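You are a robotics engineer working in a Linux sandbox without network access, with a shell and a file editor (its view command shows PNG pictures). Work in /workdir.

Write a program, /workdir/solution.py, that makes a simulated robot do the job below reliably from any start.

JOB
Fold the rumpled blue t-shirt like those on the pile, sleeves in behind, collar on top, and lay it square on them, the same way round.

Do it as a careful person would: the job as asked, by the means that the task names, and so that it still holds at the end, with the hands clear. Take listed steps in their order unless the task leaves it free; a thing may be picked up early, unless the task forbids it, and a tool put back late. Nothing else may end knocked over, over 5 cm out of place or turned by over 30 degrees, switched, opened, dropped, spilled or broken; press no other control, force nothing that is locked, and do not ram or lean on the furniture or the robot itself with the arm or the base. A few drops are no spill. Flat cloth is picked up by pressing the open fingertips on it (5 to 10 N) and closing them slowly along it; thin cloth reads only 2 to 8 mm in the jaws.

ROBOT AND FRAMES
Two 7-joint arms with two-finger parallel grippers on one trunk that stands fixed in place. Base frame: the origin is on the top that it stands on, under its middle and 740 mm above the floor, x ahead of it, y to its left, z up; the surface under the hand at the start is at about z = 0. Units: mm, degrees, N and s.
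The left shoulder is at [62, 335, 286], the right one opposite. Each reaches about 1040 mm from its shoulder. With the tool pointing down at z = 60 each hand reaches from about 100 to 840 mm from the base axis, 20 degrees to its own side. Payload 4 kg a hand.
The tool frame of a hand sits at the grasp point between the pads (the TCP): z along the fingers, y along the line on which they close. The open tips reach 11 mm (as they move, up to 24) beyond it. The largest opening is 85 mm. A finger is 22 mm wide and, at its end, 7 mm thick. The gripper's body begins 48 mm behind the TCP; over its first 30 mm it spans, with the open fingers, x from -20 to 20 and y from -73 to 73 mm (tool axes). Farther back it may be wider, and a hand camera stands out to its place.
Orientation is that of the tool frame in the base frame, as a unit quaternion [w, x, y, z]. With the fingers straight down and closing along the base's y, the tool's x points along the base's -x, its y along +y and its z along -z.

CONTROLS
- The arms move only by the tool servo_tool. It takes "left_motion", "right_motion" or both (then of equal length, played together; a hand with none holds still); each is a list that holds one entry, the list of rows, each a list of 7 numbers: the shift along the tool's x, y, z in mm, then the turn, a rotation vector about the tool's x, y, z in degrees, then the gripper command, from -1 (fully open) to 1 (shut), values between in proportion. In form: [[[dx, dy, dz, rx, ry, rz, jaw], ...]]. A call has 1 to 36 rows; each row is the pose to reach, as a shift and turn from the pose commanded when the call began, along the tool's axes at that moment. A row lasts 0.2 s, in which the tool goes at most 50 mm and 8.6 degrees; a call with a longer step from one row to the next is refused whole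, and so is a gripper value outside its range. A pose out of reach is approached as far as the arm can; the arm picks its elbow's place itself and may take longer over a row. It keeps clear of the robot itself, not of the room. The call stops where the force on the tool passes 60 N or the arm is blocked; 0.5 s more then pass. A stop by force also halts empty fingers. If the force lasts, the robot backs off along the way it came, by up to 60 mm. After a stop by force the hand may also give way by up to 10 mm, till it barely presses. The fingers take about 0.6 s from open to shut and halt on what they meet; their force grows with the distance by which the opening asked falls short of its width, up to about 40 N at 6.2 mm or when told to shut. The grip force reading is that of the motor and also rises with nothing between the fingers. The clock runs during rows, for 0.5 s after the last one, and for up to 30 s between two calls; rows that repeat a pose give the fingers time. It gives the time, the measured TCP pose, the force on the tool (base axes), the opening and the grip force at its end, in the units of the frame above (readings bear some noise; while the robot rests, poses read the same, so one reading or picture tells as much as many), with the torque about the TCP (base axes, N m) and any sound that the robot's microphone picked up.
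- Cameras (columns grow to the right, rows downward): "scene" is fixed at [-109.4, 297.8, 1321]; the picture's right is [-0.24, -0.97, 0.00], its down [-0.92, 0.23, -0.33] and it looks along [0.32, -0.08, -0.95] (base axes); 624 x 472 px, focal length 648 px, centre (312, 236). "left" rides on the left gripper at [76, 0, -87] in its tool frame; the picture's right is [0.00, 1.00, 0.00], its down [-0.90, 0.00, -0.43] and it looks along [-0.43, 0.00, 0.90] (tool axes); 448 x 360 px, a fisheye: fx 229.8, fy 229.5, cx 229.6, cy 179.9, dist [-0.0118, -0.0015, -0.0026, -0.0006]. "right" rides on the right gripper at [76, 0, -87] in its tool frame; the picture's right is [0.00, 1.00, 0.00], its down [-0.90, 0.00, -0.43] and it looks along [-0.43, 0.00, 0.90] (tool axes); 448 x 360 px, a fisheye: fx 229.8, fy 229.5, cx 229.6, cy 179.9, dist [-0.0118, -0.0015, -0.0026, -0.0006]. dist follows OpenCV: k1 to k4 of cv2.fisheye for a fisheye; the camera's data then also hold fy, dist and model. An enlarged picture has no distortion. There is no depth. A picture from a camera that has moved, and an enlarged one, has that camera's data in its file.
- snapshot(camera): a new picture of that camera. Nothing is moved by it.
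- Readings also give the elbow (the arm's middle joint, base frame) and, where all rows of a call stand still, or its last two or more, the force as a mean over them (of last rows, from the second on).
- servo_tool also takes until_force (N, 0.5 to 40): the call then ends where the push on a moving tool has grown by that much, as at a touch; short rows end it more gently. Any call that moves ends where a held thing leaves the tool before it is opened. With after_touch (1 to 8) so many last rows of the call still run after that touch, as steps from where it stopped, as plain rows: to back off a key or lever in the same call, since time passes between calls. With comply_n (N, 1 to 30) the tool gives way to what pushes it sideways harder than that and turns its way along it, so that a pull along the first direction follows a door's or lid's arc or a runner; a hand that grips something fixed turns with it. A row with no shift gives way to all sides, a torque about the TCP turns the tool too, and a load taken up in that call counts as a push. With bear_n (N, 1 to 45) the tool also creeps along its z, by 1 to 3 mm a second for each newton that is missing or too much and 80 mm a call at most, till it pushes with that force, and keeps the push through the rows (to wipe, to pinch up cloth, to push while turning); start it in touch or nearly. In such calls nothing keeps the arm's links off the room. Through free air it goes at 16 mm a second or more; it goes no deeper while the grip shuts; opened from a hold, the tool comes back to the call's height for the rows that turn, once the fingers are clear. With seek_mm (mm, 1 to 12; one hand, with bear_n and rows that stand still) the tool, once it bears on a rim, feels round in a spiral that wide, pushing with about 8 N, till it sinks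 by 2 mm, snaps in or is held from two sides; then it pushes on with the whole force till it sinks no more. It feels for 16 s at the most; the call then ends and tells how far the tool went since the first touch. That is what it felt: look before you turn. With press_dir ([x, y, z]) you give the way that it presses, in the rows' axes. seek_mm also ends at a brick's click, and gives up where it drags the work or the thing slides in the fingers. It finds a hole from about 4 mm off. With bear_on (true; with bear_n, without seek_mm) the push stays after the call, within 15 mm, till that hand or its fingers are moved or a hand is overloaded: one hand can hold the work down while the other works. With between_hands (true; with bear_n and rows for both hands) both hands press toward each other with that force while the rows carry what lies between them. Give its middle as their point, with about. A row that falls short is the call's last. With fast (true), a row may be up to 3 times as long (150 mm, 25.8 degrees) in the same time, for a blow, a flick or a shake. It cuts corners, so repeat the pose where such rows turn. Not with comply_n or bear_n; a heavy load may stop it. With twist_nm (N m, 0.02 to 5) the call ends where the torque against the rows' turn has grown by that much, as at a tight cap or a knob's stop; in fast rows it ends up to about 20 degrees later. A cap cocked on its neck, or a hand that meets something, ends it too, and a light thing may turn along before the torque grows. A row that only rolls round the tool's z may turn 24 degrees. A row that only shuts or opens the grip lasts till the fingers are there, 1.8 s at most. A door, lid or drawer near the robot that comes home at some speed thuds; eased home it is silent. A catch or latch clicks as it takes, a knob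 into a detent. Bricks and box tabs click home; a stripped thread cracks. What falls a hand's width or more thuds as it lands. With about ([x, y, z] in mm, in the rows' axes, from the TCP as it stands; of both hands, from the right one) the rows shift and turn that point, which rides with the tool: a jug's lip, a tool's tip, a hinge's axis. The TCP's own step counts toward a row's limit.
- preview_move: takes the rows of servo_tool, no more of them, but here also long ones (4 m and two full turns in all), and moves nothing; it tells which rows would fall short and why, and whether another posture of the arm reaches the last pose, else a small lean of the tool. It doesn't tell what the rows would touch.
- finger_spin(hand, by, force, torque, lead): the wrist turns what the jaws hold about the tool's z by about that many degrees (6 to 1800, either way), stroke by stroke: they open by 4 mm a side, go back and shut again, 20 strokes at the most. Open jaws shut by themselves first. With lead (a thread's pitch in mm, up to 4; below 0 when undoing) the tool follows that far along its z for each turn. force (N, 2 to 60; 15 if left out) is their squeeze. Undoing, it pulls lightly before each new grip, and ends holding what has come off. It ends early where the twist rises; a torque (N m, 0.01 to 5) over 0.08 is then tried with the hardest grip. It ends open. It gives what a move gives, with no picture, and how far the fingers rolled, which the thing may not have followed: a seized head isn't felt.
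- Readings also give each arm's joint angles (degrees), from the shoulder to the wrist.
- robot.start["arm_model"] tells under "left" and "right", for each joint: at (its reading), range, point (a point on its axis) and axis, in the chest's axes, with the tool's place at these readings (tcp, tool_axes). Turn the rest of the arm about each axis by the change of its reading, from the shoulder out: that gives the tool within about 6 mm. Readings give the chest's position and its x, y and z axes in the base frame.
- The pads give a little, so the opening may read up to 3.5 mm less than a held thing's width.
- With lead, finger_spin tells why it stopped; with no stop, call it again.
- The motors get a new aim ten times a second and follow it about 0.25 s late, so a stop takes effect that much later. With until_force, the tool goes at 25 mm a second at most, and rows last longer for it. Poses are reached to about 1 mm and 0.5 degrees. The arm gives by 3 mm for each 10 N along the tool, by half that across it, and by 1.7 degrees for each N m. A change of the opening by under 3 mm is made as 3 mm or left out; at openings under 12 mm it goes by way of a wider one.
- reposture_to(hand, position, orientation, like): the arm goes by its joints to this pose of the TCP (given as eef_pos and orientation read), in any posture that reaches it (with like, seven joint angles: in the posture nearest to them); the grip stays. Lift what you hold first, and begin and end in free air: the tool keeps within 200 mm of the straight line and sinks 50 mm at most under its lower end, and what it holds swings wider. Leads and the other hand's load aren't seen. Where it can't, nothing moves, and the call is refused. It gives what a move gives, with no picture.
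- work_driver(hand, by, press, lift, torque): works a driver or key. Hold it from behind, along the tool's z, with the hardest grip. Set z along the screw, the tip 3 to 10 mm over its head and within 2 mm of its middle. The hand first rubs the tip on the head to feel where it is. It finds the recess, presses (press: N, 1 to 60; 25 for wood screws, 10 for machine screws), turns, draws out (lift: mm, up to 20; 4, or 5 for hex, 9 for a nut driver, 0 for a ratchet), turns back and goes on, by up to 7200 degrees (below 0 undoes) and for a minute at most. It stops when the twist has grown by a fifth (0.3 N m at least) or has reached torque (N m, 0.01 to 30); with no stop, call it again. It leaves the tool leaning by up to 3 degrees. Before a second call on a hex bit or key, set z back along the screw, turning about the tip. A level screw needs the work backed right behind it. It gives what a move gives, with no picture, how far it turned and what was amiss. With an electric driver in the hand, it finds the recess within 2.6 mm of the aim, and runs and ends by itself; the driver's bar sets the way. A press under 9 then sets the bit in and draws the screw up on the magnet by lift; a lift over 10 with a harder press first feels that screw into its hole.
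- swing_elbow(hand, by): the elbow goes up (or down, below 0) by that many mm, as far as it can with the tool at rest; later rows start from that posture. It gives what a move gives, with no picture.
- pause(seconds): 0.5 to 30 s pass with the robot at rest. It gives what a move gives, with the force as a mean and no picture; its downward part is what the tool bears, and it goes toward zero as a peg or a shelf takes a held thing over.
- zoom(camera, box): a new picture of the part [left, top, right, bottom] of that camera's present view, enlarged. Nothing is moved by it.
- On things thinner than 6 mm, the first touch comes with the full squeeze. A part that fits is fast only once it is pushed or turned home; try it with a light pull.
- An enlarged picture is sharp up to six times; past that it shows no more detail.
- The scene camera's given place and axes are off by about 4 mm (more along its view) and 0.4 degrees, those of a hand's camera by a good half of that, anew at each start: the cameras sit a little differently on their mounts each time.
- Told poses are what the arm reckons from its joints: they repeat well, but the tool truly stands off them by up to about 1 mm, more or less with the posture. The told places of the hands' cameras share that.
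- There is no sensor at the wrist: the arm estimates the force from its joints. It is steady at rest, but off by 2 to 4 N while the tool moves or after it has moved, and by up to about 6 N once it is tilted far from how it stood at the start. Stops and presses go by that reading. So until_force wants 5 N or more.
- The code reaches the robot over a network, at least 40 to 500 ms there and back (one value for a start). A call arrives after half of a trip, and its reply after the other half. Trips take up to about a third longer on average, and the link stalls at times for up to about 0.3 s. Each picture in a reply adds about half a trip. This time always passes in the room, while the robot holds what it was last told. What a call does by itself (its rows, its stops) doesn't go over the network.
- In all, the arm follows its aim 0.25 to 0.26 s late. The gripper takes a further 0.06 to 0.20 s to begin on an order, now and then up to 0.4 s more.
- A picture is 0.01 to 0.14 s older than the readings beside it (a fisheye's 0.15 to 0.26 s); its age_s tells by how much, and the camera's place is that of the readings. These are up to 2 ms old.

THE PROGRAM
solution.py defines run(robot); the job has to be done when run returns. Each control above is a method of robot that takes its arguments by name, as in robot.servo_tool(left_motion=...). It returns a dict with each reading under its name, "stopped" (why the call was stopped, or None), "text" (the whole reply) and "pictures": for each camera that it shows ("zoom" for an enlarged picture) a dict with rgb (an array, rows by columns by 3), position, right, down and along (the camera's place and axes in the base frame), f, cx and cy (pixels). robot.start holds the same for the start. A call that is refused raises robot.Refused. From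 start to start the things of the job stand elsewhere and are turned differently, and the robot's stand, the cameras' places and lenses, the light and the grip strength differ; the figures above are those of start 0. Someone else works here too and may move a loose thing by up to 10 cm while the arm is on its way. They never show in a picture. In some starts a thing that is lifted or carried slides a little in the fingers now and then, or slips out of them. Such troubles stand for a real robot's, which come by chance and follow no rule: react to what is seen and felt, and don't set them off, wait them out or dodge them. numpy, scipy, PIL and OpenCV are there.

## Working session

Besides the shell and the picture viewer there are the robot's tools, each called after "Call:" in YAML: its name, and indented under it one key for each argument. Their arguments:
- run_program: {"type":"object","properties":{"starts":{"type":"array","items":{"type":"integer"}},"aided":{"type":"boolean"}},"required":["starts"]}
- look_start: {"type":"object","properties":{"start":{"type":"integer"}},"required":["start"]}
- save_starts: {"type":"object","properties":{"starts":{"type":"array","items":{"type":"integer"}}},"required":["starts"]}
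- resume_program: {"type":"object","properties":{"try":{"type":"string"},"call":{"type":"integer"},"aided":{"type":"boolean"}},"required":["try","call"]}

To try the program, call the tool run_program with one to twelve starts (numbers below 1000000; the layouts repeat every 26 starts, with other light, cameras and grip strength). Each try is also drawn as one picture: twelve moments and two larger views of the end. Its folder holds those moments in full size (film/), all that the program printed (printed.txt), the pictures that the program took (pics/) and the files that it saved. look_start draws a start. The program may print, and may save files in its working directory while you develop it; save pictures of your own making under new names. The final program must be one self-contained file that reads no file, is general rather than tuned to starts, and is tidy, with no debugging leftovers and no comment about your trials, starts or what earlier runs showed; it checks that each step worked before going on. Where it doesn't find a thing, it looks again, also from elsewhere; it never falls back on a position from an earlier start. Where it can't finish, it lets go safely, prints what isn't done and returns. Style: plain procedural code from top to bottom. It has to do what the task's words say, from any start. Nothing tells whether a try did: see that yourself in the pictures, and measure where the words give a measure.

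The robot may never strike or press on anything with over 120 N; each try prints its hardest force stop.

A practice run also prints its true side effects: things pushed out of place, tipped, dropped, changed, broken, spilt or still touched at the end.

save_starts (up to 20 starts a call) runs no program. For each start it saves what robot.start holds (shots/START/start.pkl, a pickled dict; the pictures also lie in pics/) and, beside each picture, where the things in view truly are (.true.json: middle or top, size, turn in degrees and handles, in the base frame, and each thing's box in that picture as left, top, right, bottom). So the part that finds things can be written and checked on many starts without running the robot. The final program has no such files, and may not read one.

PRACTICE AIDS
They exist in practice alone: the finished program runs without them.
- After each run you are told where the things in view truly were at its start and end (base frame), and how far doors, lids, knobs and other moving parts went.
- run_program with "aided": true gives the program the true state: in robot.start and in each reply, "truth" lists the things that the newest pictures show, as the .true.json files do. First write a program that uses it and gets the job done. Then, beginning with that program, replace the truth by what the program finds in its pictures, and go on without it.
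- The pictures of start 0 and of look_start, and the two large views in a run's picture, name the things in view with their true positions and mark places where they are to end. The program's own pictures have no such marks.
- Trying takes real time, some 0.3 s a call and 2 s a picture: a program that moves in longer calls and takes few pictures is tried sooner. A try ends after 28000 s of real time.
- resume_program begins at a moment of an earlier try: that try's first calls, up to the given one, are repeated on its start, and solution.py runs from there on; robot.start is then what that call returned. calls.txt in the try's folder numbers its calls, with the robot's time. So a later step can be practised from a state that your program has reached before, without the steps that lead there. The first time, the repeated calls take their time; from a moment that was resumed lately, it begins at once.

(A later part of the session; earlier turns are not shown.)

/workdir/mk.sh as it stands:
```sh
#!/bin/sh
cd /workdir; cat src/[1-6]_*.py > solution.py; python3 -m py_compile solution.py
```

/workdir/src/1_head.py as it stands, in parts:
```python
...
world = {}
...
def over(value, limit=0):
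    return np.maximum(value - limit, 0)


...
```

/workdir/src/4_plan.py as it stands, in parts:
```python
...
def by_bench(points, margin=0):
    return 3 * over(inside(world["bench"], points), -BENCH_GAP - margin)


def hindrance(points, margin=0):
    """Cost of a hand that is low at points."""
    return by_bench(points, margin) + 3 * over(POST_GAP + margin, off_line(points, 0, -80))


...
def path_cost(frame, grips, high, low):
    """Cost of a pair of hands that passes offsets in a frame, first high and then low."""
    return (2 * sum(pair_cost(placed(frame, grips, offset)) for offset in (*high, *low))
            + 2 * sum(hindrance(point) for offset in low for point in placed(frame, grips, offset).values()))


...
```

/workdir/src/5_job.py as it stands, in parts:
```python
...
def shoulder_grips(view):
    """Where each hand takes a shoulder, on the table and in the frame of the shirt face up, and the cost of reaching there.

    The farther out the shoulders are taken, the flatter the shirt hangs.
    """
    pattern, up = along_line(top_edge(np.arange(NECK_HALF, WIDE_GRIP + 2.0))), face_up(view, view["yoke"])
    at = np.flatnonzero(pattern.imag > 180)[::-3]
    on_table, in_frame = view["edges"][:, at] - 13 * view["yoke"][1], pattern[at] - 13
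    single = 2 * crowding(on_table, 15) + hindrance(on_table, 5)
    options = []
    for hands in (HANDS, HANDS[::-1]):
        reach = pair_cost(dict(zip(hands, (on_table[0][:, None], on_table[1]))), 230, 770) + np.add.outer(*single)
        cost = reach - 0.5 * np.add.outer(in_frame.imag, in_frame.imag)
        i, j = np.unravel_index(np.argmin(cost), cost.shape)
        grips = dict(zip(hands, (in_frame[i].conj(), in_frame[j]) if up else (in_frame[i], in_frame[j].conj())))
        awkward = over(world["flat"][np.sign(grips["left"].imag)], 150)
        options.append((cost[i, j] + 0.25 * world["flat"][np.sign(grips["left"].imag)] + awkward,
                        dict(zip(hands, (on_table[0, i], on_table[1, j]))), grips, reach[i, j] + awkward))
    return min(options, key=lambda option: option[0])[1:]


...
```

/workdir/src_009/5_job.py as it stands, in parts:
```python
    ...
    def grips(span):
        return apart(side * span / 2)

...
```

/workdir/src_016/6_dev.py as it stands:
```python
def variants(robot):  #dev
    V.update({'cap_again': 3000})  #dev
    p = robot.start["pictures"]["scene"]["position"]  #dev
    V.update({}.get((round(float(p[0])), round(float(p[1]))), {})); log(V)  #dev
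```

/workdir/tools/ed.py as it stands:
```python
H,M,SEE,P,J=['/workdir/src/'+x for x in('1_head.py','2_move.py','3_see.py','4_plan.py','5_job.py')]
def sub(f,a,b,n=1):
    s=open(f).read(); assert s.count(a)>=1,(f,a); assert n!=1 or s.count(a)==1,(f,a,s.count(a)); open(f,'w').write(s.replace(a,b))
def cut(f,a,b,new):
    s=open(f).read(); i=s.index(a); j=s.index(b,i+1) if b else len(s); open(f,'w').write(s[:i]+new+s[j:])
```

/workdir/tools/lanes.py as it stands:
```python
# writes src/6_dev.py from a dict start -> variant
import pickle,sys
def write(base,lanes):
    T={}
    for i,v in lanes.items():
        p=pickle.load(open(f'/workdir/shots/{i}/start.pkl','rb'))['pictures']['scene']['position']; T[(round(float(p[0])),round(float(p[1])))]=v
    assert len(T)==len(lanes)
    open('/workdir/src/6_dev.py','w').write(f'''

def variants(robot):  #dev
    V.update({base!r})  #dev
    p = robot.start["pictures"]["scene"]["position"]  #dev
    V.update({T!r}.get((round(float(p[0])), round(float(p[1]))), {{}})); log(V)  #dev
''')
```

```bash
cd /workdir; sed -n 286,328p src/5_job.py
```

```text
        total = total + 0.5 * sum(crowding(place(frame, p), 15) for p in mesh([-300, -400], [-SHIRT_HALF, 0, SHIRT_HALF]))
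        total = total + sum(overhang(place(frame, p), 90) for p in mesh([-60, start + 40], [-SHIRT_HALF, SHIRT_HALF]))
        total = total + sum(by_bench(place(frame, p), -50) for p in mesh([start - 20], [-SHIRT_HALF, 0, SHIRT_HALF]))
        total = total + 0.3 * pile_cost(frame, start, -90, SHIRT_HALF, 10) + swept_cost(frame, start - 40, -100, SHIRT_HALF, 55)
        return total + 0.1 * swept_cost(frame, -290, -150, SLEEVE_HALF, 50) + 0.7 * over(FLAT_RUN, run) - 0.1 * over(run, FLAT_RUN)

    (frame, worst), run = min(((best_frame(lambda f: cost(f, run)), run) for run in FLAT_RUN + np.array([-100, -50, 0, 80])), key=lambda option: option[0][1])
    return worst, frame, run


def lay_flat(view, points, grips):
    """Hang the shirt by its shoulders and lay it flat, face up."""
    middle, gap = sum(points.values()) / 2, 44
    closings = {hand: any_closing(hand, point, view["yoke"][1]) for hand, point in points.items()}
    shifts = {hand: closings[hand] * (unit(middle - point) / closings[hand]).real * gap / 2 for hand, point in points.items()}
    grips = {hand: point - 1j * np.sign(point.imag) * (3 + abs(shifts[hand])) for hand, point in grips.items()}
    worst, goal, run = plan_flat(grips)
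    log("lay flat", fr(view["yoke"]), "up" if face_up(view, view["yoke"]) else "down", ri(list(points.values())), ri(list(grips.values())), "to", fr(goal), "cost %.0f" % worst, "run", run, "left", np.sign(grips["left"].imag))  #dev
    pinch(points, closings, goals=placed(goal, grips), gap=gap, shifts=shifts)
    lift(0.6 * (PLAN[view["shirt"]].mean() - middle), 450)
    grips = tauten(grips, 70 + over(abs(grips["left"] - grips["right"]), abs(points["left"] - points["right"])))
    carry(pair_leg(placed(goal, grips, 0.6 * over(FLAT_RUN, run) - run), 690, 60))
    lay(laying(goal, grips, ((-run, 40 + 0.85 * run), (-run / 2, 40 + 0.42 * run), (0, 35))))
    world["laid"] = goal  #dev
    return "flat", place(goal, mesh([-120, -420], [-250, 250]))


def side_grips(side, collar_hand, length=FOLD_LENGTH):
    """The two places on a side fold by which the doubled shirt is carried; the one at the collar takes the hem too."""
    hem = 2 * length - SHIRT_LENGTH + 6
    return {collar_hand: 1j * side * NEAR_LINE - max(hem, 55) - V.get("hemgrip", 25), OTHER[collar_hand]: 1j * side * NEAR_LINE + 22 - length}


def to_pile(pile, grips):
    """The legs that carry the doubled shirt over the pile, and those that lay its far side outward and its front back over that.

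    A hand that can't reach the far edge waits above while the cloth rolls out to it.
    """
    inward, span = -1j * np.sign(grips["left"].imag), abs(grips["left"] - grips["right"])
    width, sleeve = NEAR_LINE + V.get("far", FAR_LINE), SLEEVE_HALF - V.get("far", FAR_LINE)
    ways = np.arange(width + 1)
    reach = {hand: ways[abs(place(pile, grips[hand] + ways * inward) - rig["base"][hand]) < 1040].max(initial=0) for hand in HANDS}
    short = max(min(reach.values()), width - sleeve)
```

```bash
cd /workdir; python3 - <<'E'
import sys; sys.path.insert(0,'tools')
from ed import *
sub(J,'awkward = over(world["flat"][np.sign(grips["left"].imag)], 150)','awkward = 3 * over(world["flat"][np.sign(grips["left"].imag)], 150)')
import lanes; lanes.write({'cap_again':5000},{})
E
./mk.sh; OMP_NUM_THREADS=1 IDEAL=1 timeout 570 python3 tools/mock.py 6 20 1 0 5 2 21 9 2>&1 | tail -20
```

```text
TimeoutError: CAP

Not done: EXC                                                         ^^^^^^^^^^^^^^^^^^^^^^^^^
TimeoutError: CAP

Not done: EXC                                                         ^^^^^^^^^^^^^^^^^^^^^^^^^
TimeoutError: CAP

Not done: EXC                                                         ^^^^^^^^^^^^^^^^^^^^^^^^^
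TimeoutError: CAP

Not done: EXC                                                         ^^^^^^^^^^^^^^^^^^^^^^^^^
TimeoutError: CAP

Not done: EXC                                                         ^^^^^^^^^^^^^^^^^^^^^^^^^
TimeoutError: CAP

Not done: EXC                                                         ^^^^^^^^^^^^^^^^^^^^^^^^^
TimeoutError: CAP
```

```bash
cd /workdir; for i in 6 20 1 0 5 2 21 9; do echo "=== $i"; grep -v "^  [0-9]* \(t \|snap\|zoom\)" /tmp/mock/$i/log.txt | grep -v "^pile\|^ends\|^table\|^tail\|^{\|^Traceback\|^  File\|^    \|^trail\|^run\|^Timeout\|^$" | cut -c1-170 | head -60; done
```

```text
=== 6
weighed {'left': 0, 'right': 219} {(1, 'left'): 0, (1, 'right'): 16243, (-1, 'left'): 263, (-1, 'right'): 18118} {1: 0, -1: 320} {1: 228, -1: 0}
yoke [-31,-150]@-166.6 miss 10.3 next 11.3 filled 0.96 dip 27 chord 149 [[-60,-110],[-16,146]] 0
   sleeve 1 9.3 hem 10.8
   sleeve -1 7.4 hem 10.8
   option left False 1 [132,78] False 519
   option right False 1 [132,78] False 738
corner left [132,78] sleeve left False
   MOCK grip left [[-280.0, 174.0]]
tip [344,-75] hang 730
   MOCK grip right [[245.0, 660.0]]
tip [149,46] hang 756
   MOCK grip left [[-301.0, 147.0], [73.0, 0.0]]
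spread left [280,-318]@-161.5 -1 cost 42
   OFF left [25,-75,0] 3.0 []
   OFF right [-24,74,1] 6.5 []
taut 671 from 646, grips 2
yoke [479,-17]@57.1 miss 2.1 next 9.0 filled 1.00 dip 22 chord 148 [[-32,-142],[-30,142]] 0
   clear [0.4 1.1] 1.0
shoulders cost 0 -1.0
lay flat [479,-17]@57.1 down [[616,-216],[242,29]] [[-92,220],[-92,-220]] to [170,-286]@-127.5 cost 341 run 380 left -1.0
   MOCK grip left [[-228.0, 83.0]]
   MOCK grip right [[228.0, 83.0]]
   OFF left [25,-16,0] 0.0 []
   OFF right [-25,16,0] 1.0 []
taut 452 from 447, grips 439
   MOCK WARN {'cloth on bench': -43}
yoke [181,-283]@-127.2 miss 7.3 next 10.7 filled 1.00 dip 24 chord 144 [[-27,-141],[-46,106]] [-180,5]
print [183,-291]@-123.0 140 0.81
expected flat [170,-286]@-127.5 ('[-9,6]', 0) ('[-4,14]', 5)
waist [235,146] cost 0
   clear [ 1.3 25.8] 1.0
   sleeve 1 8.5 hem 8.5
   sleeve -1 6.2 hem 8.5
   option left False 1 [612,-115] False 561
   option right False 1 [612,-115] False 780
   option left [573,-343] 1 [612,-115] False 902
   option right [573,-343] 1 [612,-115] False 1121
   option left [17,79] -1 [78,72] True 344
   option right [17,79] -1 [80,72] True 774
corner left [78,72] sleeve left True
   MOCK grip left [[-330.0, 222.0]]
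tip [371,24] hang 723
   MOCK grip right [[245.0, 628.0]]
spread left [280,-348]@-156.5 -1 cost 38
   OFF left [22,-50,0] 1.6 []
   OFF right [-21,49,1] 5.0 []
taut 688 from 613, grips 2
   MOCK WARN {'cloth over things': -75, 'mast left': 68}
yoke [452,-32]@61.5 miss 2.6 next 8.1 filled 1.00 dip 21 chord 151 [[-30,-144],[-32,143]] [-182,54]
print [389,5]@61.0 140 0.63
print [283,-336]@-118.5 182 0.60
   clear [0.3 1.6] 1.0
shoulders cost 55 -1.0
lay flat [452,-32]@61.5 up [[596,-192],[212,-6]] [[-73,-190],[-92,219]] to [172,-266]@-129.5 cost 264 run 380 left -1.0
   MOCK grip left [[-198.0, 88.0]]
   MOCK grip right [[228.0, 83.0]]
   OFF left [-26,13,1] 4.0 []
   OFF right [27,-14,0] 0.0 []
taut 429 from 424, grips 409
   MOCK WARN {'cloth on bench': -85, 'cloth over things': -113}
=== 20
weighed {'left': 0, 'right': 287} {(1, 'left'): 0, (1, 'right'): 16295, (-1, 'left'): 830, (-1, 'right'): 19000} {1: 0, -1: 254} {1: 267, -1: 0}
yoke [92,-264]@-83.2 miss 7.4 next 8.3 filled 1.00 dip 12 chord 164 [[-58,-125],[-39,145]] 0
yoke [99,27]@101.8 miss 7.4 next 8.8 filled 1.00 dip 16 chord 121 [[-12,-133],[-63,101]] 0
   clear [30.9  1.9] 0.0
   sleeve 1 5.8 hem 8.5
   sleeve -1 8.1 hem 8.5
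   option left False 1 [262,15] False 551
   option right False 1 [262,15] False 839
   option left [-204,-229] -1 [-12,-145] False 1056
   option right [-204,-229] -1 [112,2] False 1529
   option left [479,-86] 1 [265,10] False 901
   option right [479,-86] 1 [265,10] False 1189
corner left [262,15] sleeve left False
   MOCK grip left [[-165.0, 88.0]]
tip [312,-67] hang 703
   MOCK grip right [[245.0, 628.0]]
   MOCK WARN {'arms': 54}
tip [167,29] hang 770
   MOCK grip left [[-204.0, 62.0]]
spread left [290,-322]@-171.5 -1 cost 52
   OFF left [7,-49,0] 2.4 []
   OFF right [-7,48,1] 4.1 []
taut 745 from 660, grips 2
yoke [537,-61]@46.5 miss 2.3 next 7.9 filled 1.00 dip 21 chord 151 [[-31,-144],[-31,143]] 0
   clear [0.8 1.5] 1.0
shoulders cost 0 -1.0
lay flat [537,-61]@46.5 down [[639,-281],[312,26]] [[-92,220],[-92,-220]] to [182,-306]@-133.0 cost 206 run 380 left -1.0
   MOCK grip left [[-228.0, 83.0]]
   MOCK grip right [[228.0, 83.0]]
   OFF left [22,-20,0] 0.5 []
   OFF right [-21,20,0] 1.5 []
taut 453 from 448, grips 439
   MOCK WARN {'cloth on bench': -66, 'off table': -25}
yoke [195,-296]@-131.2 miss 1.2 next 9.6 filled 1.00 dip 21 chord 145 [[-32,-140],[-22,139]] [-188,3]
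print [191,-296]@-133.0 140 0.92
expected flat [182,-306]@-133.0 ('[-17,3]', 2) ('[-13,0]', 0)
waist [244,244] cost 0
length fold [193,-296]@-132.1 [[595,-182],[267,115]] [[0,221],[0,-221]] to [404,80]@101.5 cost 394
   MOCK grip left [[-214.0, 631.0], [-214.0, 346.0]]
   MOCK grip right [[214.0, 631.0], [214.0, 346.0]]
   OFF left [11,-10,0] 0.0 []
   OFF right [-11,10,0] 0.5 []
taut 447 from 442, grips 442
   MOCK WARN {'cloth on bench': -142, 'cloth over things': -195, 'overstretch': 33}
   MOCK WARN {'cloth on bench': -83, 'cloth over things': -83, 'overstretch': 33, 'off table': -12}
yoke [398,78]@99.0 miss 4.0 next 10.5 filled 1.00 dip 19 chord 147 [[-59,-119],[-32,141]] [-171,-6]
print [395,83]@100.0 140 0.87
expected doubled [404,80]@101.5 ('[-1,7]', -3) ('[4,8]', -2)
lengths 347 skew 0.6 [241,242]
side fold [396,80]@99.8 1 left cost 0 [[263,-24],[305,-265]] to [564,-261]@58.9 [[395,-252],[269,-462]]
   MOCK grip left [[132.0, 88.0]]
   MOCK grip right [[165.0, 603.0], [165.0, 374.0]]
taut 264 from 245, grips 245
print [605,-265]@59.0 140 0.89
   past 1 wall 0 [-5,1,0,-6,-12,-13,-17,-16,-13,-8,-2,5,-3,-9,-15,-21,-33,-39]
   past 1j wall 0 [-60,-39,-23,-7,-7,-8,-8,-8,-9,-8,-8,-7,-7,-7,-8,-8,-5,-6,-6,-6,-6,0,0]
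   past -1 wall 0 [41,37,34,34,34,37,43,48,54,61,70,70,70,70,48,30,6,7]
   past (-0-1j) wall 0 [-2,-1,0,-3,6,17,23,25,28,31,30,27,30,32,29,29,34,31,30,31,31,30,21]
final ('[11,-37]', np.float64(0.1)) past 70 sticks 18
=== 1
weighed {'left': 0, 'right': 276} {(1, 'left'): 0, (1, 'right'): 16110, (-1, 'left'): 1260, (-1, 'right'): 20910} {1: 0, -1: 78} {1: 49, -1: 0}
heap right [177,-88]
   MOCK grip right [[148.0, 574.0]]
tip [117,-111] hang 669
   MOCK grip left [[-73.0, 0.0], [0.0, 25.0]]
tip [337,-74] hang 718
   MOCK grip right [[245.0, 660.0]]
spread left [234,-264]@-154.0 -1 cost 42
   OFF left [25,-49,0] 2.4 []
   OFF right [-23,48,1] 4.1 []
taut 683 from 608, grips 2
   MOCK WARN {'cloth on bench': -43, 'cloth over things': -78}
yoke [392,59]@64.5 miss 1.7 next 8.8 filled 1.00 dip 21 chord 150 [[-32,-143],[-31,143]] 0
   clear [0.6 1. ] 1.0
shoulders cost 0 -1.0
lay flat [392,59]@64.5 down [[555,-121],[151,74]] [[-92,220],[-92,-220]] to [186,-310]@-132.5 cost 92 run 430 left -1.0
   MOCK grip left [[-228.0, 83.0]]
   MOCK grip right [[228.0, 83.0]]
   OFF left [27,-13,0] 0.0 []
   OFF right [-26,13,0] 1.5 []
taut 454 from 449, grips 440
yoke [196,-296]@-131.3 miss 0.2 next 8.8 filled 1.00 dip 20 chord 152 [[-31,-144],[-27,145]] [-189,2]
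print [195,-299]@-131.5 140 0.92
expected flat [186,-310]@-132.5 ('[-18,-2]', 1) ('[-15,-1]', 1)
waist [246,242] cost 0
length fold [196,-297]@-131.4 [[597,-179],[266,113]] [[0,223],[0,-219]] to [246,32]@129.5 cost 123
   MOCK grip left [[-214.0, 517.0], [-214.0, 346.0], [-244.0, 596.0]]
   MOCK grip right [[244.0, 501.0], [243.0, 374.0], [245.0, 660.0]]
   OFF left [11,-10,0] 0.0 []
   OFF right [-11,10,0] 0.5 []
taut 447 from 442, grips 442
   MOCK WARN {'cloth on bench': -72, 'cloth over things': -72}
   MOCK WARN {'cloth on bench': -32}
   MOCK WARN {'cloth on bench': -31}
yoke [264,51]@140.2 miss 7.9 next 9.4 filled 1.00 dip 10 chord 150 [[-45,-134],[17,148]] [-157,37]
print [255,79]@123.5 140 0.92
expected doubled [246,32]@129.5 ('[3,-26]', 11) ('[31,-37]', -6)
lengths 396 skew 8.6 [243,242]
   option left False 1 [645,-95] False 537
   option right False 1 [645,-95] False 814
corner left [645,-95] sleeve left False
   MOCK WARN {'cloth on bench': -31}
   MOCK WARN {'cloth on bench': -31}
   MOCK grip left [[-243.0, 406.0], [-245.0, 660.0], [-214.0, 517.0]]
   MOCK WARN {'cloth on bench': -31}
   MOCK WARN {'cloth on bench': -48}
tip [381,-58] hang 613
   MOCK grip right [[228.0, 83.0]]
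tip [192,95] hang 774
   MOCK grip left [[-245.0, 660.0]]
spread left [246,-276]@-152.0 -1 cost 42
   OFF left [27,-48,0] 2.9 []
   OFF right [-25,47,1] 4.6 []
taut 739 from 664, grips 2
   steered 8 ['[-12,-6]', '[0,0]']
yoke [393,53]@66.6 miss 1.5 next 8.4 filled 1.00 dip 21 chord 148 [[-32,-142],[-30,142]] 0
   clear [0.4 0.6] 1.0
shoulders cost 0 -1.0
lay flat [393,53]@66.6 down [[561,-120],[151,60]] [[-92,220],[-92,-220]] to [186,-310]@-132.5 cost 92 run 430 left -1.0
   MOCK grip left [[-228.0, 83.0]]
=== 0
weighed {'left': 0, 'right': 40} {(1, 'left'): 0, (1, 'right'): 879, (-1, 'left'): 282, (-1, 'right'): 1282} {1: 0, -1: 135} {1: 0, -1: 5}
heap right [234,114]
   MOCK grip right [[116.0, 403.0]]
tip [365,147] hang 472
   MOCK grip left [[-349.0, 189.0]]
tip [238,-80] hang 792
tip [107,-21] hang 778
   MOCK grip right [[245.0, 628.0]]
spread left [164,210]@167.5 -1 cost 2
   OFF left [-13,-58,0] 2.6 []
   OFF right [13,57,0] 3.1 []
taut 733 from 668, grips 2
   MOCK WARN {'cloth over things': -95, 'cloth on bench': -47}
yoke [489,364]@26.3 miss 0.8 next 8.9 filled 1.00 dip 21 chord 148 [[-33,-141],[-30,143]] [-178,12]
print [490,368]@26.0 140 0.87
   clear [0.5 0.7] 1.0
shoulders cost 0 1.0
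lay flat [489,364]@26.3 up [[505,124],[310,526]] [[-92,-220],[-92,220]] to [612,-86]@-46.0 cost 35 run 430 left 1.0
   MOCK grip left [[228.0, 83.0]]
   MOCK grip right [[-228.0, 83.0]]
   OFF left [13,-27,0] 0.3 []
   OFF right [-13,27,0] 1.1 []
taut 452 from 447, grips 439
   MOCK WARN {'bench left': 0, 'bench right': 8, 'cloth on bench': -15}
   MOCK WARN {'bench left': 0, 'bench right': 8, 'cloth on bench': -15}
   MOCK WARN {'cloth on bench': -15}
yoke [722,179]@-3.9 miss 13.2 next 13.6 filled 1.00 dip -1 chord 136 [[-18,-140],[-56,118]] [-228,-135]
print [619,-76]@-45.0 140 0.92
expected flat [612,-86]@-46.0 None ('[-2,11]', 1)
waist [243,243] cost 0
length fold [619,-76]@-45.0 [[524,329],[213,18]] [[0,220],[0,-220]] to [504,224]@40.5 cost 6
   MOCK WARN {'cloth on bench': -15}
   MOCK grip left [[214.0, 346.0], [210.0, 660.0]]
   MOCK grip right [[-214.0, 346.0], [-210.0, 660.0]]
   MOCK WARN {'cloth on bench': -15}
   OFF left [-11,-11,0] 0.0 []
   OFF right [11,11,0] 0.0 []
taut 445 from 440, grips 440
   MOCK WARN {'cloth on bench': -69}
   MOCK WARN {'cloth on bench': -60}
   MOCK WARN {'cloth on bench': -60}
yoke [511,230]@42.1 miss 0.1 next 8.8 filled 1.00 dip 21 chord 151 [[-32,-143],[-30,144]] [-183,-2]
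print [513,232]@42.0 140 0.91
expected doubled [504,224]@40.5 ('[9,0]', 2) ('[12,0]', 2)
lengths 411 skew -12.4 [246,242]
   option left False 1 [315,-205] False 528
   option right False 1 [315,-205] False 568
corner left [315,-205] sleeve left False
   MOCK WARN {'cloth on bench': -60}
   MOCK WARN {'cloth on bench': -60}
   MOCK grip left [[-245.0, 628.0]]
   MOCK WARN {'cloth on bench': -60}
   MOCK WARN {'cloth on bench': -70, 'cloth over things': -70}
tip [234,-74] hang 737
   MOCK grip right [[204.0, 62.0]]
tip [325,275] hang 826
   MOCK grip left [[-245.0, 660.0]]
spread left [160,224]@162.5 -1 cost 6
   OFF left [-19,-61,1] 4.2 []
   OFF right [20,60,0] 4.5 []
=== 5
weighed {'left': 0, 'right': 188} {(1, 'left'): 0, (1, 'right'): 1755, (-1, 'left'): 5047, (-1, 'right'): 6566} {1: 0, -1: 286} {1: 54, -1: 0}
heap right [229,-108]
   MOCK grip right [[-33.0, 260.0]]
tip [231,15] hang 481
tip [168,26] hang 436
   MOCK grip left [[214.0, 631.0]]
tip [230,-94] hang 803
   MOCK grip right [[-252.0, 104.0]]
spread left [126,-412]@164.0 -1 cost 47
   OFF left [-19,-65,-1] 4.8 []
   OFF right [19,65,1] 6.4 []
taut 738 from 693, grips 2
   MOCK WARN {'cloth over things': -95}
yoke [459,-276]@22.2 miss 0.7 next 8.5 filled 1.00 dip 21 chord 150 [[-30,-144],[-32,143]] [-178,9]
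print [461,-274]@22.5 140 0.87
   clear [0.5 0.8] 1.0
shoulders cost 0 1.0
lay flat [459,-276]@22.2 up [[460,-518],[289,-103]] [[-92,-220],[-92,220]] to [598,-142]@15.5 cost 193 run 380 left 1.0
   MOCK grip left [[228.0, 83.0]]
   MOCK grip right [[-228.0, 83.0]]
   OFF left [11,-27,0] 1.5 []
   OFF right [-11,27,0] 1.0 []
taut 455 from 450, grips 440
   MOCK WARN {'cloth on bench': -57}
   MOCK WARN {'cloth on bench': -58}
   MOCK WARN {'cloth on bench': -56}
yoke [22,-86]@-175.4 miss 11.4 next 12.0 filled 0.80 dip 21 chord 103 [[-74,-58],[-12,125]] [-406,130]
print [620,-140]@14.5 140 0.93
expected flat [598,-142]@15.5 None ('[21,-3]', -1)
waist [243,241] cost 0
length fold [620,-140]@14.5 [[222,-15],[331,-439]] [[0,220],[0,-218]] to [472,-118]@13.5 cost 0
   MOCK WARN {'cloth on bench': -56}
   MOCK grip left [[214.0, 346.0]]
   MOCK grip right [[-214.0, 346.0]]
   MOCK WARN {'cloth on bench': -56}
   MOCK WARN {'cloth on bench': -56}
   OFF left [4,-15,0] 0.0 []
   OFF right [-4,15,0] 0.0 []
taut 443 from 438, grips 438
   MOCK WARN {'cloth on bench': -34}
   MOCK WARN {'cloth on bench': -34}
yoke [492,-112]@13.7 miss 1.9 next 9.1 filled 1.00 dip 21 chord 148 [[-29,-143],[-29,143]] [-186,3]
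print [493,-111]@13.5 140 0.89
expected doubled [472,-118]@13.5 ('[21,1]', 0) ('[22,2]', 0)
lengths 346 skew 0.0 [246,244]
side fold [492,-112]@13.6 1 left cost 0 [[379,14],[142,-43]] to [342,-618]@0.0 [[262,-469],[18,-469]]
   MOCK grip left [[165.0, 603.0], [165.0, 88.0]]
   MOCK grip right [[132.0, 317.0]]
   OFF left [-8,-2,0] 0.6 []
   OFF right [8,2,0] 1.1 []
taut 247 from 244, grips 244
print [-2,-821]@-117.0 140 0.41
print [-33,-776]@-166.5 182 0.43
print [49,-870]@-95.0 140 0.41
print [26,-538]@103.5 182 0.43
print [42,-806]@-134.5 140 0.36
print [-39,-667]@-163.0 182 0.41
   past 1 wall 0 [-41,-36,-28,-21,-23,-31,-36,-41,-41,-38,-36,-33,-23,-18,-60,-60,-60,-60]
   past 1j wall 0 [-60,-60,-60,-60,-60,-60,-60,-28,7,7,7,2,0,-5,-8,-8,-13,-15,-15,-15,-15,-15,-15]
   past -1 wall 0 [-60,10,10,10,10,10,10,10,10,10,10,10,10,10,10,10,10,10]
=== 2
weighed {'left': 0, 'right': 18} {(1, 'left'): 69, (1, 'right'): 259, (-1, 'left'): 0, (-1, 'right'): 1236} {1: 55, -1: 0} {1: 43, -1: 0}
print [525,-432]@-25.0 140 0.46
print [521,-440]@-37.0 182 0.55
heap right [347,-416]
   MOCK grip right [[-99.0, 203.0]]
tip [344,-146] hang 481
   MOCK grip left [[-105.0, 660.0]]
tip [388,-252] hang 755
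   MOCK grip right [[252.0, 104.0]]
spread left [200,-410]@-172.5 -1 cost 43
   OFF left [10,-78,0] 3.8 []
   OFF right [-9,77,2] 7.1 []
taut 670 from 645, grips 2
yoke [451,-152]@46.1 miss 1.6 next 9.7 filled 1.00 dip 21 chord 151 [[-32,-143],[-31,143]] 0
yoke [453,-154]@45.5 miss 1.6 next 9.1 filled 1.00 dip 21 chord 150 [[-32,-143],[-32,142]] 0
   clear [0.7 0.6] 1.0
shoulders cost 0 -1.0
lay flat [453,-154]@45.5 down [[549,-376],[229,-62]] [[-92,220],[-92,-220]] to [12,-360]@174.5 cost -8 run 560 left -1.0
   MOCK grip left [[-228.0, 83.0]]
   MOCK grip right [[228.0, 83.0]]
   OFF left [21,-20,0] 1.5 []
   OFF right [-21,21,0] 1.5 []
taut 453 from 448, grips 440
yoke [131,-654]@-142.4 miss 10.7 next 11.2 filled 0.91 dip 1 chord 157 [[-55,-126],[-72,97]] [-243,-172]
print [24,-355]@175.0 140 0.79
expected flat [12,-360]@174.5 None ('[-11,-6]', 0)
waist [241,243] cost 0
length fold [24,-355]@175.0 [[358,-603],[396,-167]] [[0,218],[0,-220]] to [296,-8]@121.0 cost 37
   MOCK grip left [[-214.0, 346.0]]
   MOCK grip right [[214.0, 346.0]]
   OFF left [-2,-15,0] 1.0 []
   OFF right [1,15,0] 0.0 []
taut 443 from 438, grips 438
yoke [207,-397]@-115.4 miss 10.7 next 13.8 filled 0.98 dip 27 chord 94 [[-9,-118],[-64,86]] [-289,53]
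print [287,7]@119.5 140 0.85
expected doubled [296,-8]@121.0 None ('[18,0]', -2)
lengths 346 skew 0.5 [246,246]
side fold [287,7]@119.7 -1 left cost 0 [[456,12],[577,-200]] to [202,126]@-165.7 [[243,290],[480,350]]
   MOCK grip left [[-165.0, 603.0], [-165.0, 88.0]]
   MOCK grip right [[-165.0, 374.0]]
   OFF left [4,-7,0] 0.5 []
   OFF right [-4,7,0] 0.3 []
taut 247 from 244, grips 244
print [221,160]@-173.5 140 0.60
print [215,169]@-177.0 182 0.61
print [210,188]@-177.5 140 0.47
print [570,182]@-7.5 182 0.45
print [220,149]@-174.0 140 0.61
print [214,163]@-178.0 182 0.61
   past 1 wall 0 [-41,-34,-28,-21,-12,-21,-28,-32,-36,-37,-33,-29,-23,-17,-15,-22,-28,-35]
   past 1j wall 0 [-60,-44,-12,-8,-12,-16,-19,-21,-25,-26,-30,-30,-33,-34,-33,-34,-36,-35,-33,-35,-33,-32,-31]
   past -1 wall 0 [-60,-60,5,4,5,4,5,6,5,6,5,6,7,8,7,8,4,6]
   past (-0-1j) wall 0 [-7,-7,0,9,20,29,30,32,30,26,22,16,10,3,-3,-5,-4,-5,-6,-5,-6,-18,-46]
final None past 33 sticks 22
=== 21
weighed {'left': 0, 'right': 60} {(1, 'left'): 0, (1, 'right'): 898, (-1, 'left'): 219, (-1, 'right'): 4085} {1: 0, -1: 10} {1: 72, -1: 0}
heap right [219,-144]
   MOCK grip right [[-50.0, 288.0]]
tip [209,-34] hang 453
tip [273,8] hang 466
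   MOCK grip left [[245.0, 660.0]]
tip [410,-261] hang 823
tip [419,-218] hang 794
   MOCK grip right [[-204.0, 62.0]]
spread left [130,-238]@-170.0 -1 cost 4
   OFF left [11,-58,0] 3.1 []
   OFF right [-10,58,0] 2.5 []
taut 749 from 684, grips 2
yoke [371,29]@48.5 miss 0.6 next 9.1 filled 1.00 dip 21 chord 150 [[-32,-143],[-30,143]] [-178,11]
print [371,33]@48.5 140 0.87
   clear [0.9 0.4] 1.0
shoulders cost 0 1.0
lay flat [371,29]@48.5 up [[477,-188],[143,113]] [[-92,-220],[-92,210]] to [600,-64]@32.5 cost 70 run 380 left 1.0
   MOCK grip left [[228.0, 83.0]]
   MOCK grip right [[-228.0, 83.0]]
   OFF left [22,-21,0] 0.0 []
   OFF right [-22,21,0] 0.5 []
taut 450 from 445, grips 429
yoke [223,72]@152.8 miss 13.1 next 13.6 filled 0.85 dip 0 chord 105 [[-72,-71],[-37,95]] [-305,113]
print [598,-62]@34.0 140 0.92
expected flat [600,-64]@32.5 None ('[-1,2]', 2)
waist [246,244] cost 0
length fold [598,-62]@34.0 [[180,-75],[428,-444]] [[0,223],[0,-221]] to [504,-210]@2.5 cost 136
   MOCK grip left [[214.0, 631.0], [214.0, 346.0]]
   MOCK grip right [[-214.0, 346.0], [-214.0, 631.0]]
   OFF left [8,-12,0] 0.0 []
   OFF right [-8,12,0] 0.0 []
taut 449 from 444, grips 444
yoke [523,-211]@1.0 miss 0.7 next 9.6 filled 1.00 dip 22 chord 148 [[-31,-142],[-32,141]] [-172,0]
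print [525,-211]@1.5 140 0.85
expected doubled [504,-210]@2.5 ('[19,-2]', -1) ('[21,-2]', -1)
lengths 375 skew 0.0 [244,246]
side fold [524,-211]@1.3 1 left cost 60 [[400,-65],[168,-70]] to [-345,34]@-140.1 [[-157,-2],[21,146]]
   MOCK grip left [[148.0, 117.0]]
   MOCK grip right [[148.0, 631.0], [148.0, 346.0]]
   OFF left [-8,0,0] 0.4 []
   OFF right [8,1,0] 1.4 []
taut 235 from 232, grips 232
   steered 8 ['[-26,6]', '[-29,21]']
print [-279,417]@123.0 140 0.41
print [-161,119]@-51.0 182 0.50
print [-326,105]@177.0 140 0.38
print [-311,-29]@-134.0 182 0.39
print [-277,421]@123.5 140 0.42
print [-261,423]@118.0 182 0.41
   past 1 wall 0 [-48,-41,-33,-27,-29,-35,-41,-45,-46,-44,-43,-34,-28,-23,-60,-60,-60,-60]
   past 1j wall 0 [-60,-60,-45,-59,-60,-60,-60,-60,-60,-60,-60,-60,-60,-47,-2,37,40,37,32,22,14,18,13]
   past -1 wall 0 [-11,15,21,39,48,55,64,70,70,70,70,70,70,16,15,17,17,16]
   past (-0-1j) wall 14 [9,10,10,9,9,9,10,11,10,11,12,12,11,14,14,13,13,12,15,11,1,-29,-60]
final None past 70 sticks 35
=== 9
weighed {'left': 0, 'right': 28} {(1, 'left'): 0, (1, 'right'): 2791, (-1, 'left'): 286, (-1, 'right'): 2400} {1: 79, -1: 0} {1: 39, -1: 0}
heap right [177,160]
   MOCK grip right [[-33.0, 489.0]]
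tip [285,270] hang 500
   MOCK grip left [[228.0, 83.0]]
tip [185,-78] hang 801
   MOCK grip right [[-210.0, 660.0]]
spread left [126,222]@170.0 -1 cost 60
   OFF left [-12,-68,0] 2.8 []
   OFF right [13,68,0] 3.9 []
taut 736 from 691, grips 2
   MOCK WARN {'cloth over things': -95}
yoke [443,392]@28.0 miss 0.7 next 9.0 filled 1.00 dip 22 chord 151 [[-30,-143],[-33,143]] [-178,8]
print [445,394]@28.5 140 0.87
   clear [1.1 0.4] 1.0
shoulders cost 0 1.0
lay flat [443,392]@28.0 up [[470,151],[256,546]] [[-92,-220],[-92,220]] to [576,-54]@-45.0 cost 99 run 380 left 1.0
   MOCK grip left [[228.0, 83.0]]
   MOCK grip right [[-228.0, 83.0]]
   OFF left [14,-27,0] 1.1 []
   OFF right [-14,26,0] 1.1 []
taut 454 from 449, grips 439
   MOCK WARN {'bench left': -4, 'bench right': -4, 'cloth on bench': -25}
   MOCK WARN {'bench left': -4, 'bench right': -4, 'cloth on bench': -25}
   MOCK WARN {'cloth on bench': -25}
yoke [628,277]@44.7 miss 11.3 next 13.7 filled 1.00 dip -0 chord 160 [[-55,-130],[-20,135]] [-261,-7]
print [583,-45]@-44.0 140 0.92
expected flat [576,-54]@-45.0 None ('[-2,11]', 1)
waist [246,243] cost 0
length fold [583,-45]@-44.0 [[483,362],[175,43]] [[0,223],[0,-220]] to [488,298]@45.0 cost 284
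   MOCK WARN {'cloth on bench': -25}
   MOCK grip left [[214.0, 631.0], [214.0, 346.0]]
   MOCK grip right [[-214.0, 346.0], [-214.0, 631.0]]
   MOCK WARN {'cloth on bench': -25}
   MOCK WARN {'cloth on bench': -24}
   OFF left [-10,-11,0] 0.0 []
   OFF right [10,11,0] 0.0 []
taut 448 from 443, grips 443
   MOCK WARN {'cloth on bench': -68}
   MOCK WARN {'cloth on bench': -66}
   MOCK WARN {'cloth on bench': -66}
yoke [490,305]@46.9 miss 0.3 next 9.4 filled 1.00 dip 21 chord 148 [[-32,-141],[-30,142]] [-176,2]
print [493,307]@46.5 140 0.88
expected doubled [488,298]@45.0 ('[7,3]', 2) ('[10,3]', 2)
lengths 375 skew 0.0 [246,246]
   MOCK WARN {'cloth on bench': -66}
side fold [492,306]@46.7 1 left cost 17 [[300,320],[141,151]] to [-119,-348]@-40.6 [[-114,-156],[-291,-5]]
   MOCK WARN {'cloth on bench': -66}
   MOCK grip left [[148.0, 117.0]]
   MOCK grip right [[148.0, 631.0], [148.0, 346.0]]
   MOCK WARN {'cloth on bench': -66}
   MOCK WARN {'cloth on bench': -65}
   OFF left [-5,-6,0] 0.3 []
   OFF right [5,6,0] 0.5 []
taut 235 from 232, grips 232
print [-159,-366]@-39.0 140 0.42
print [-229,-440]@-47.0 182 0.39
print [-167,-354]@-46.0 140 0.57
print [-136,-334]@-35.0 182 0.58
print [-175,-392]@-46.5 140 0.46
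```

```bash
cd /workdir; python3 - <<'E'
import sys; sys.path.insert(0,'tools')
from ed import *
sub(P,'2 * sum(hindrance(point) for offset in low','2 * sum(hindrance(point) + by_bench(point, 10) / 2 for offset in low')
import lanes; lanes.write({'cap_again':4500},{})
E
./mk.sh; rm -rf src_017; cp -r src src_017; cat tools/real.py; ls shots | tr '\n' ' '
```

```text
# run the program's perception on saved pictures
import sys,json,glob,os,numpy as np,cv2
sys.path[:0]=['/workdir/tools','/workdir']
import solution as S
from mont import mont
LAY=json.load(open('/workdir/tools/layouts.json')); LAY['10']['c']=[290,-180]
for i,p in json.load(open('/workdir/tools/piles.json')).items(): LAY[i]['pile']=p
OUT=[]
S.log=lambda *a: OUT.append(' '.join(map(str,a)))
def load(f):
    p=json.load(open(f[:-4]+'.json')); p={k:(np.array(v) if isinstance(v,list) else v) for k,v in p.items()}
    p['rgb']=cv2.imread(f)[:,:,::-1].copy(); return p
def setup(i):
    L=LAY[str(i%26)]; S.world.clear(); S.rig['dazzled']=dict(left=0,right=0); S.rig['base']={'left':60+330j,'right':60-330j}
    S.world['table']=((complex(*L['c']),S.turn(L['a'])),600,350); S.world['on_table']=S.inside(S.world['table'],S.PLAN)>0
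    if L['pile']:
        d=S.turn(L['pile'][1]+90); S.world['pile']=(complex(*L['pile'][0])+186*d,d)
def planrgb(p,z=5):
    c,r,seen=S.pixels(p,S.PLAN,z); im=cv2.remap(p['rgb'],c,r,cv2.INTER_LINEAR)[:,:,::-1].copy(); im[~seen]//=3; return im
def px(pts):
    q=(np.asarray(pts)-S.CORNER)/S.CELL; return np.int32(np.stack([q.imag,q.real],-1)*16)
def line(im,pts,col,closed=False): cv2.polylines(im,[px(pts)],closed,col,1,cv2.LINE_AA,4)
def crop(im,c,h=170):
    q=(c-S.CORNER)/S.CELL; return cv2.getRectSubPix(im,(2*h,2*h),(q.imag,q.real))[::-1,::-1].copy()
def outline(im,m,col):
    cs,_=cv2.findContours(m.astype(np.uint8),cv2.RETR_LIST,cv2.CHAIN_APPROX_NONE); cv2.drawContours(im,cs,-1,col,1)
if __name__=='__main__':
    ims=[];lab=[]
    for f in sys.argv[1:]:
        i=int(f.split('start')[1].split('/')[0]); setup(i); p=load(f); v=S.find_shirt(S.plan_view(p)); im=planrgb(p); OUT.clear()
        outline(im,v['shirt'],(0,255,0)); outline(im,v['print'],(0,0,255))
        ok=S.find_yoke(v)[0]; fr,ed=S.V['last']
        for e in ed: line(im,e,(0,255,255))
        print(i,OUT,ok is not None,fr and S.face_up(v,fr),fr and S.lengths(v,fr))
        ims.append(crop(im,S.PLAN[v['shirt']].mean())); lab.append(i)
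    mont([cv2.resize(i,None,fx=1,fy=1,interpolation=cv2.INTER_CUBIC) for i in ims],4,'/workdir/view/a.png',1.0,lab)
0 1 10 11 12 13 14 15 16 17 18 19 2 20 21 22 23 24 25 28 3 30 36 4 43 5 54 56 6 62 69 7 8 9 
```

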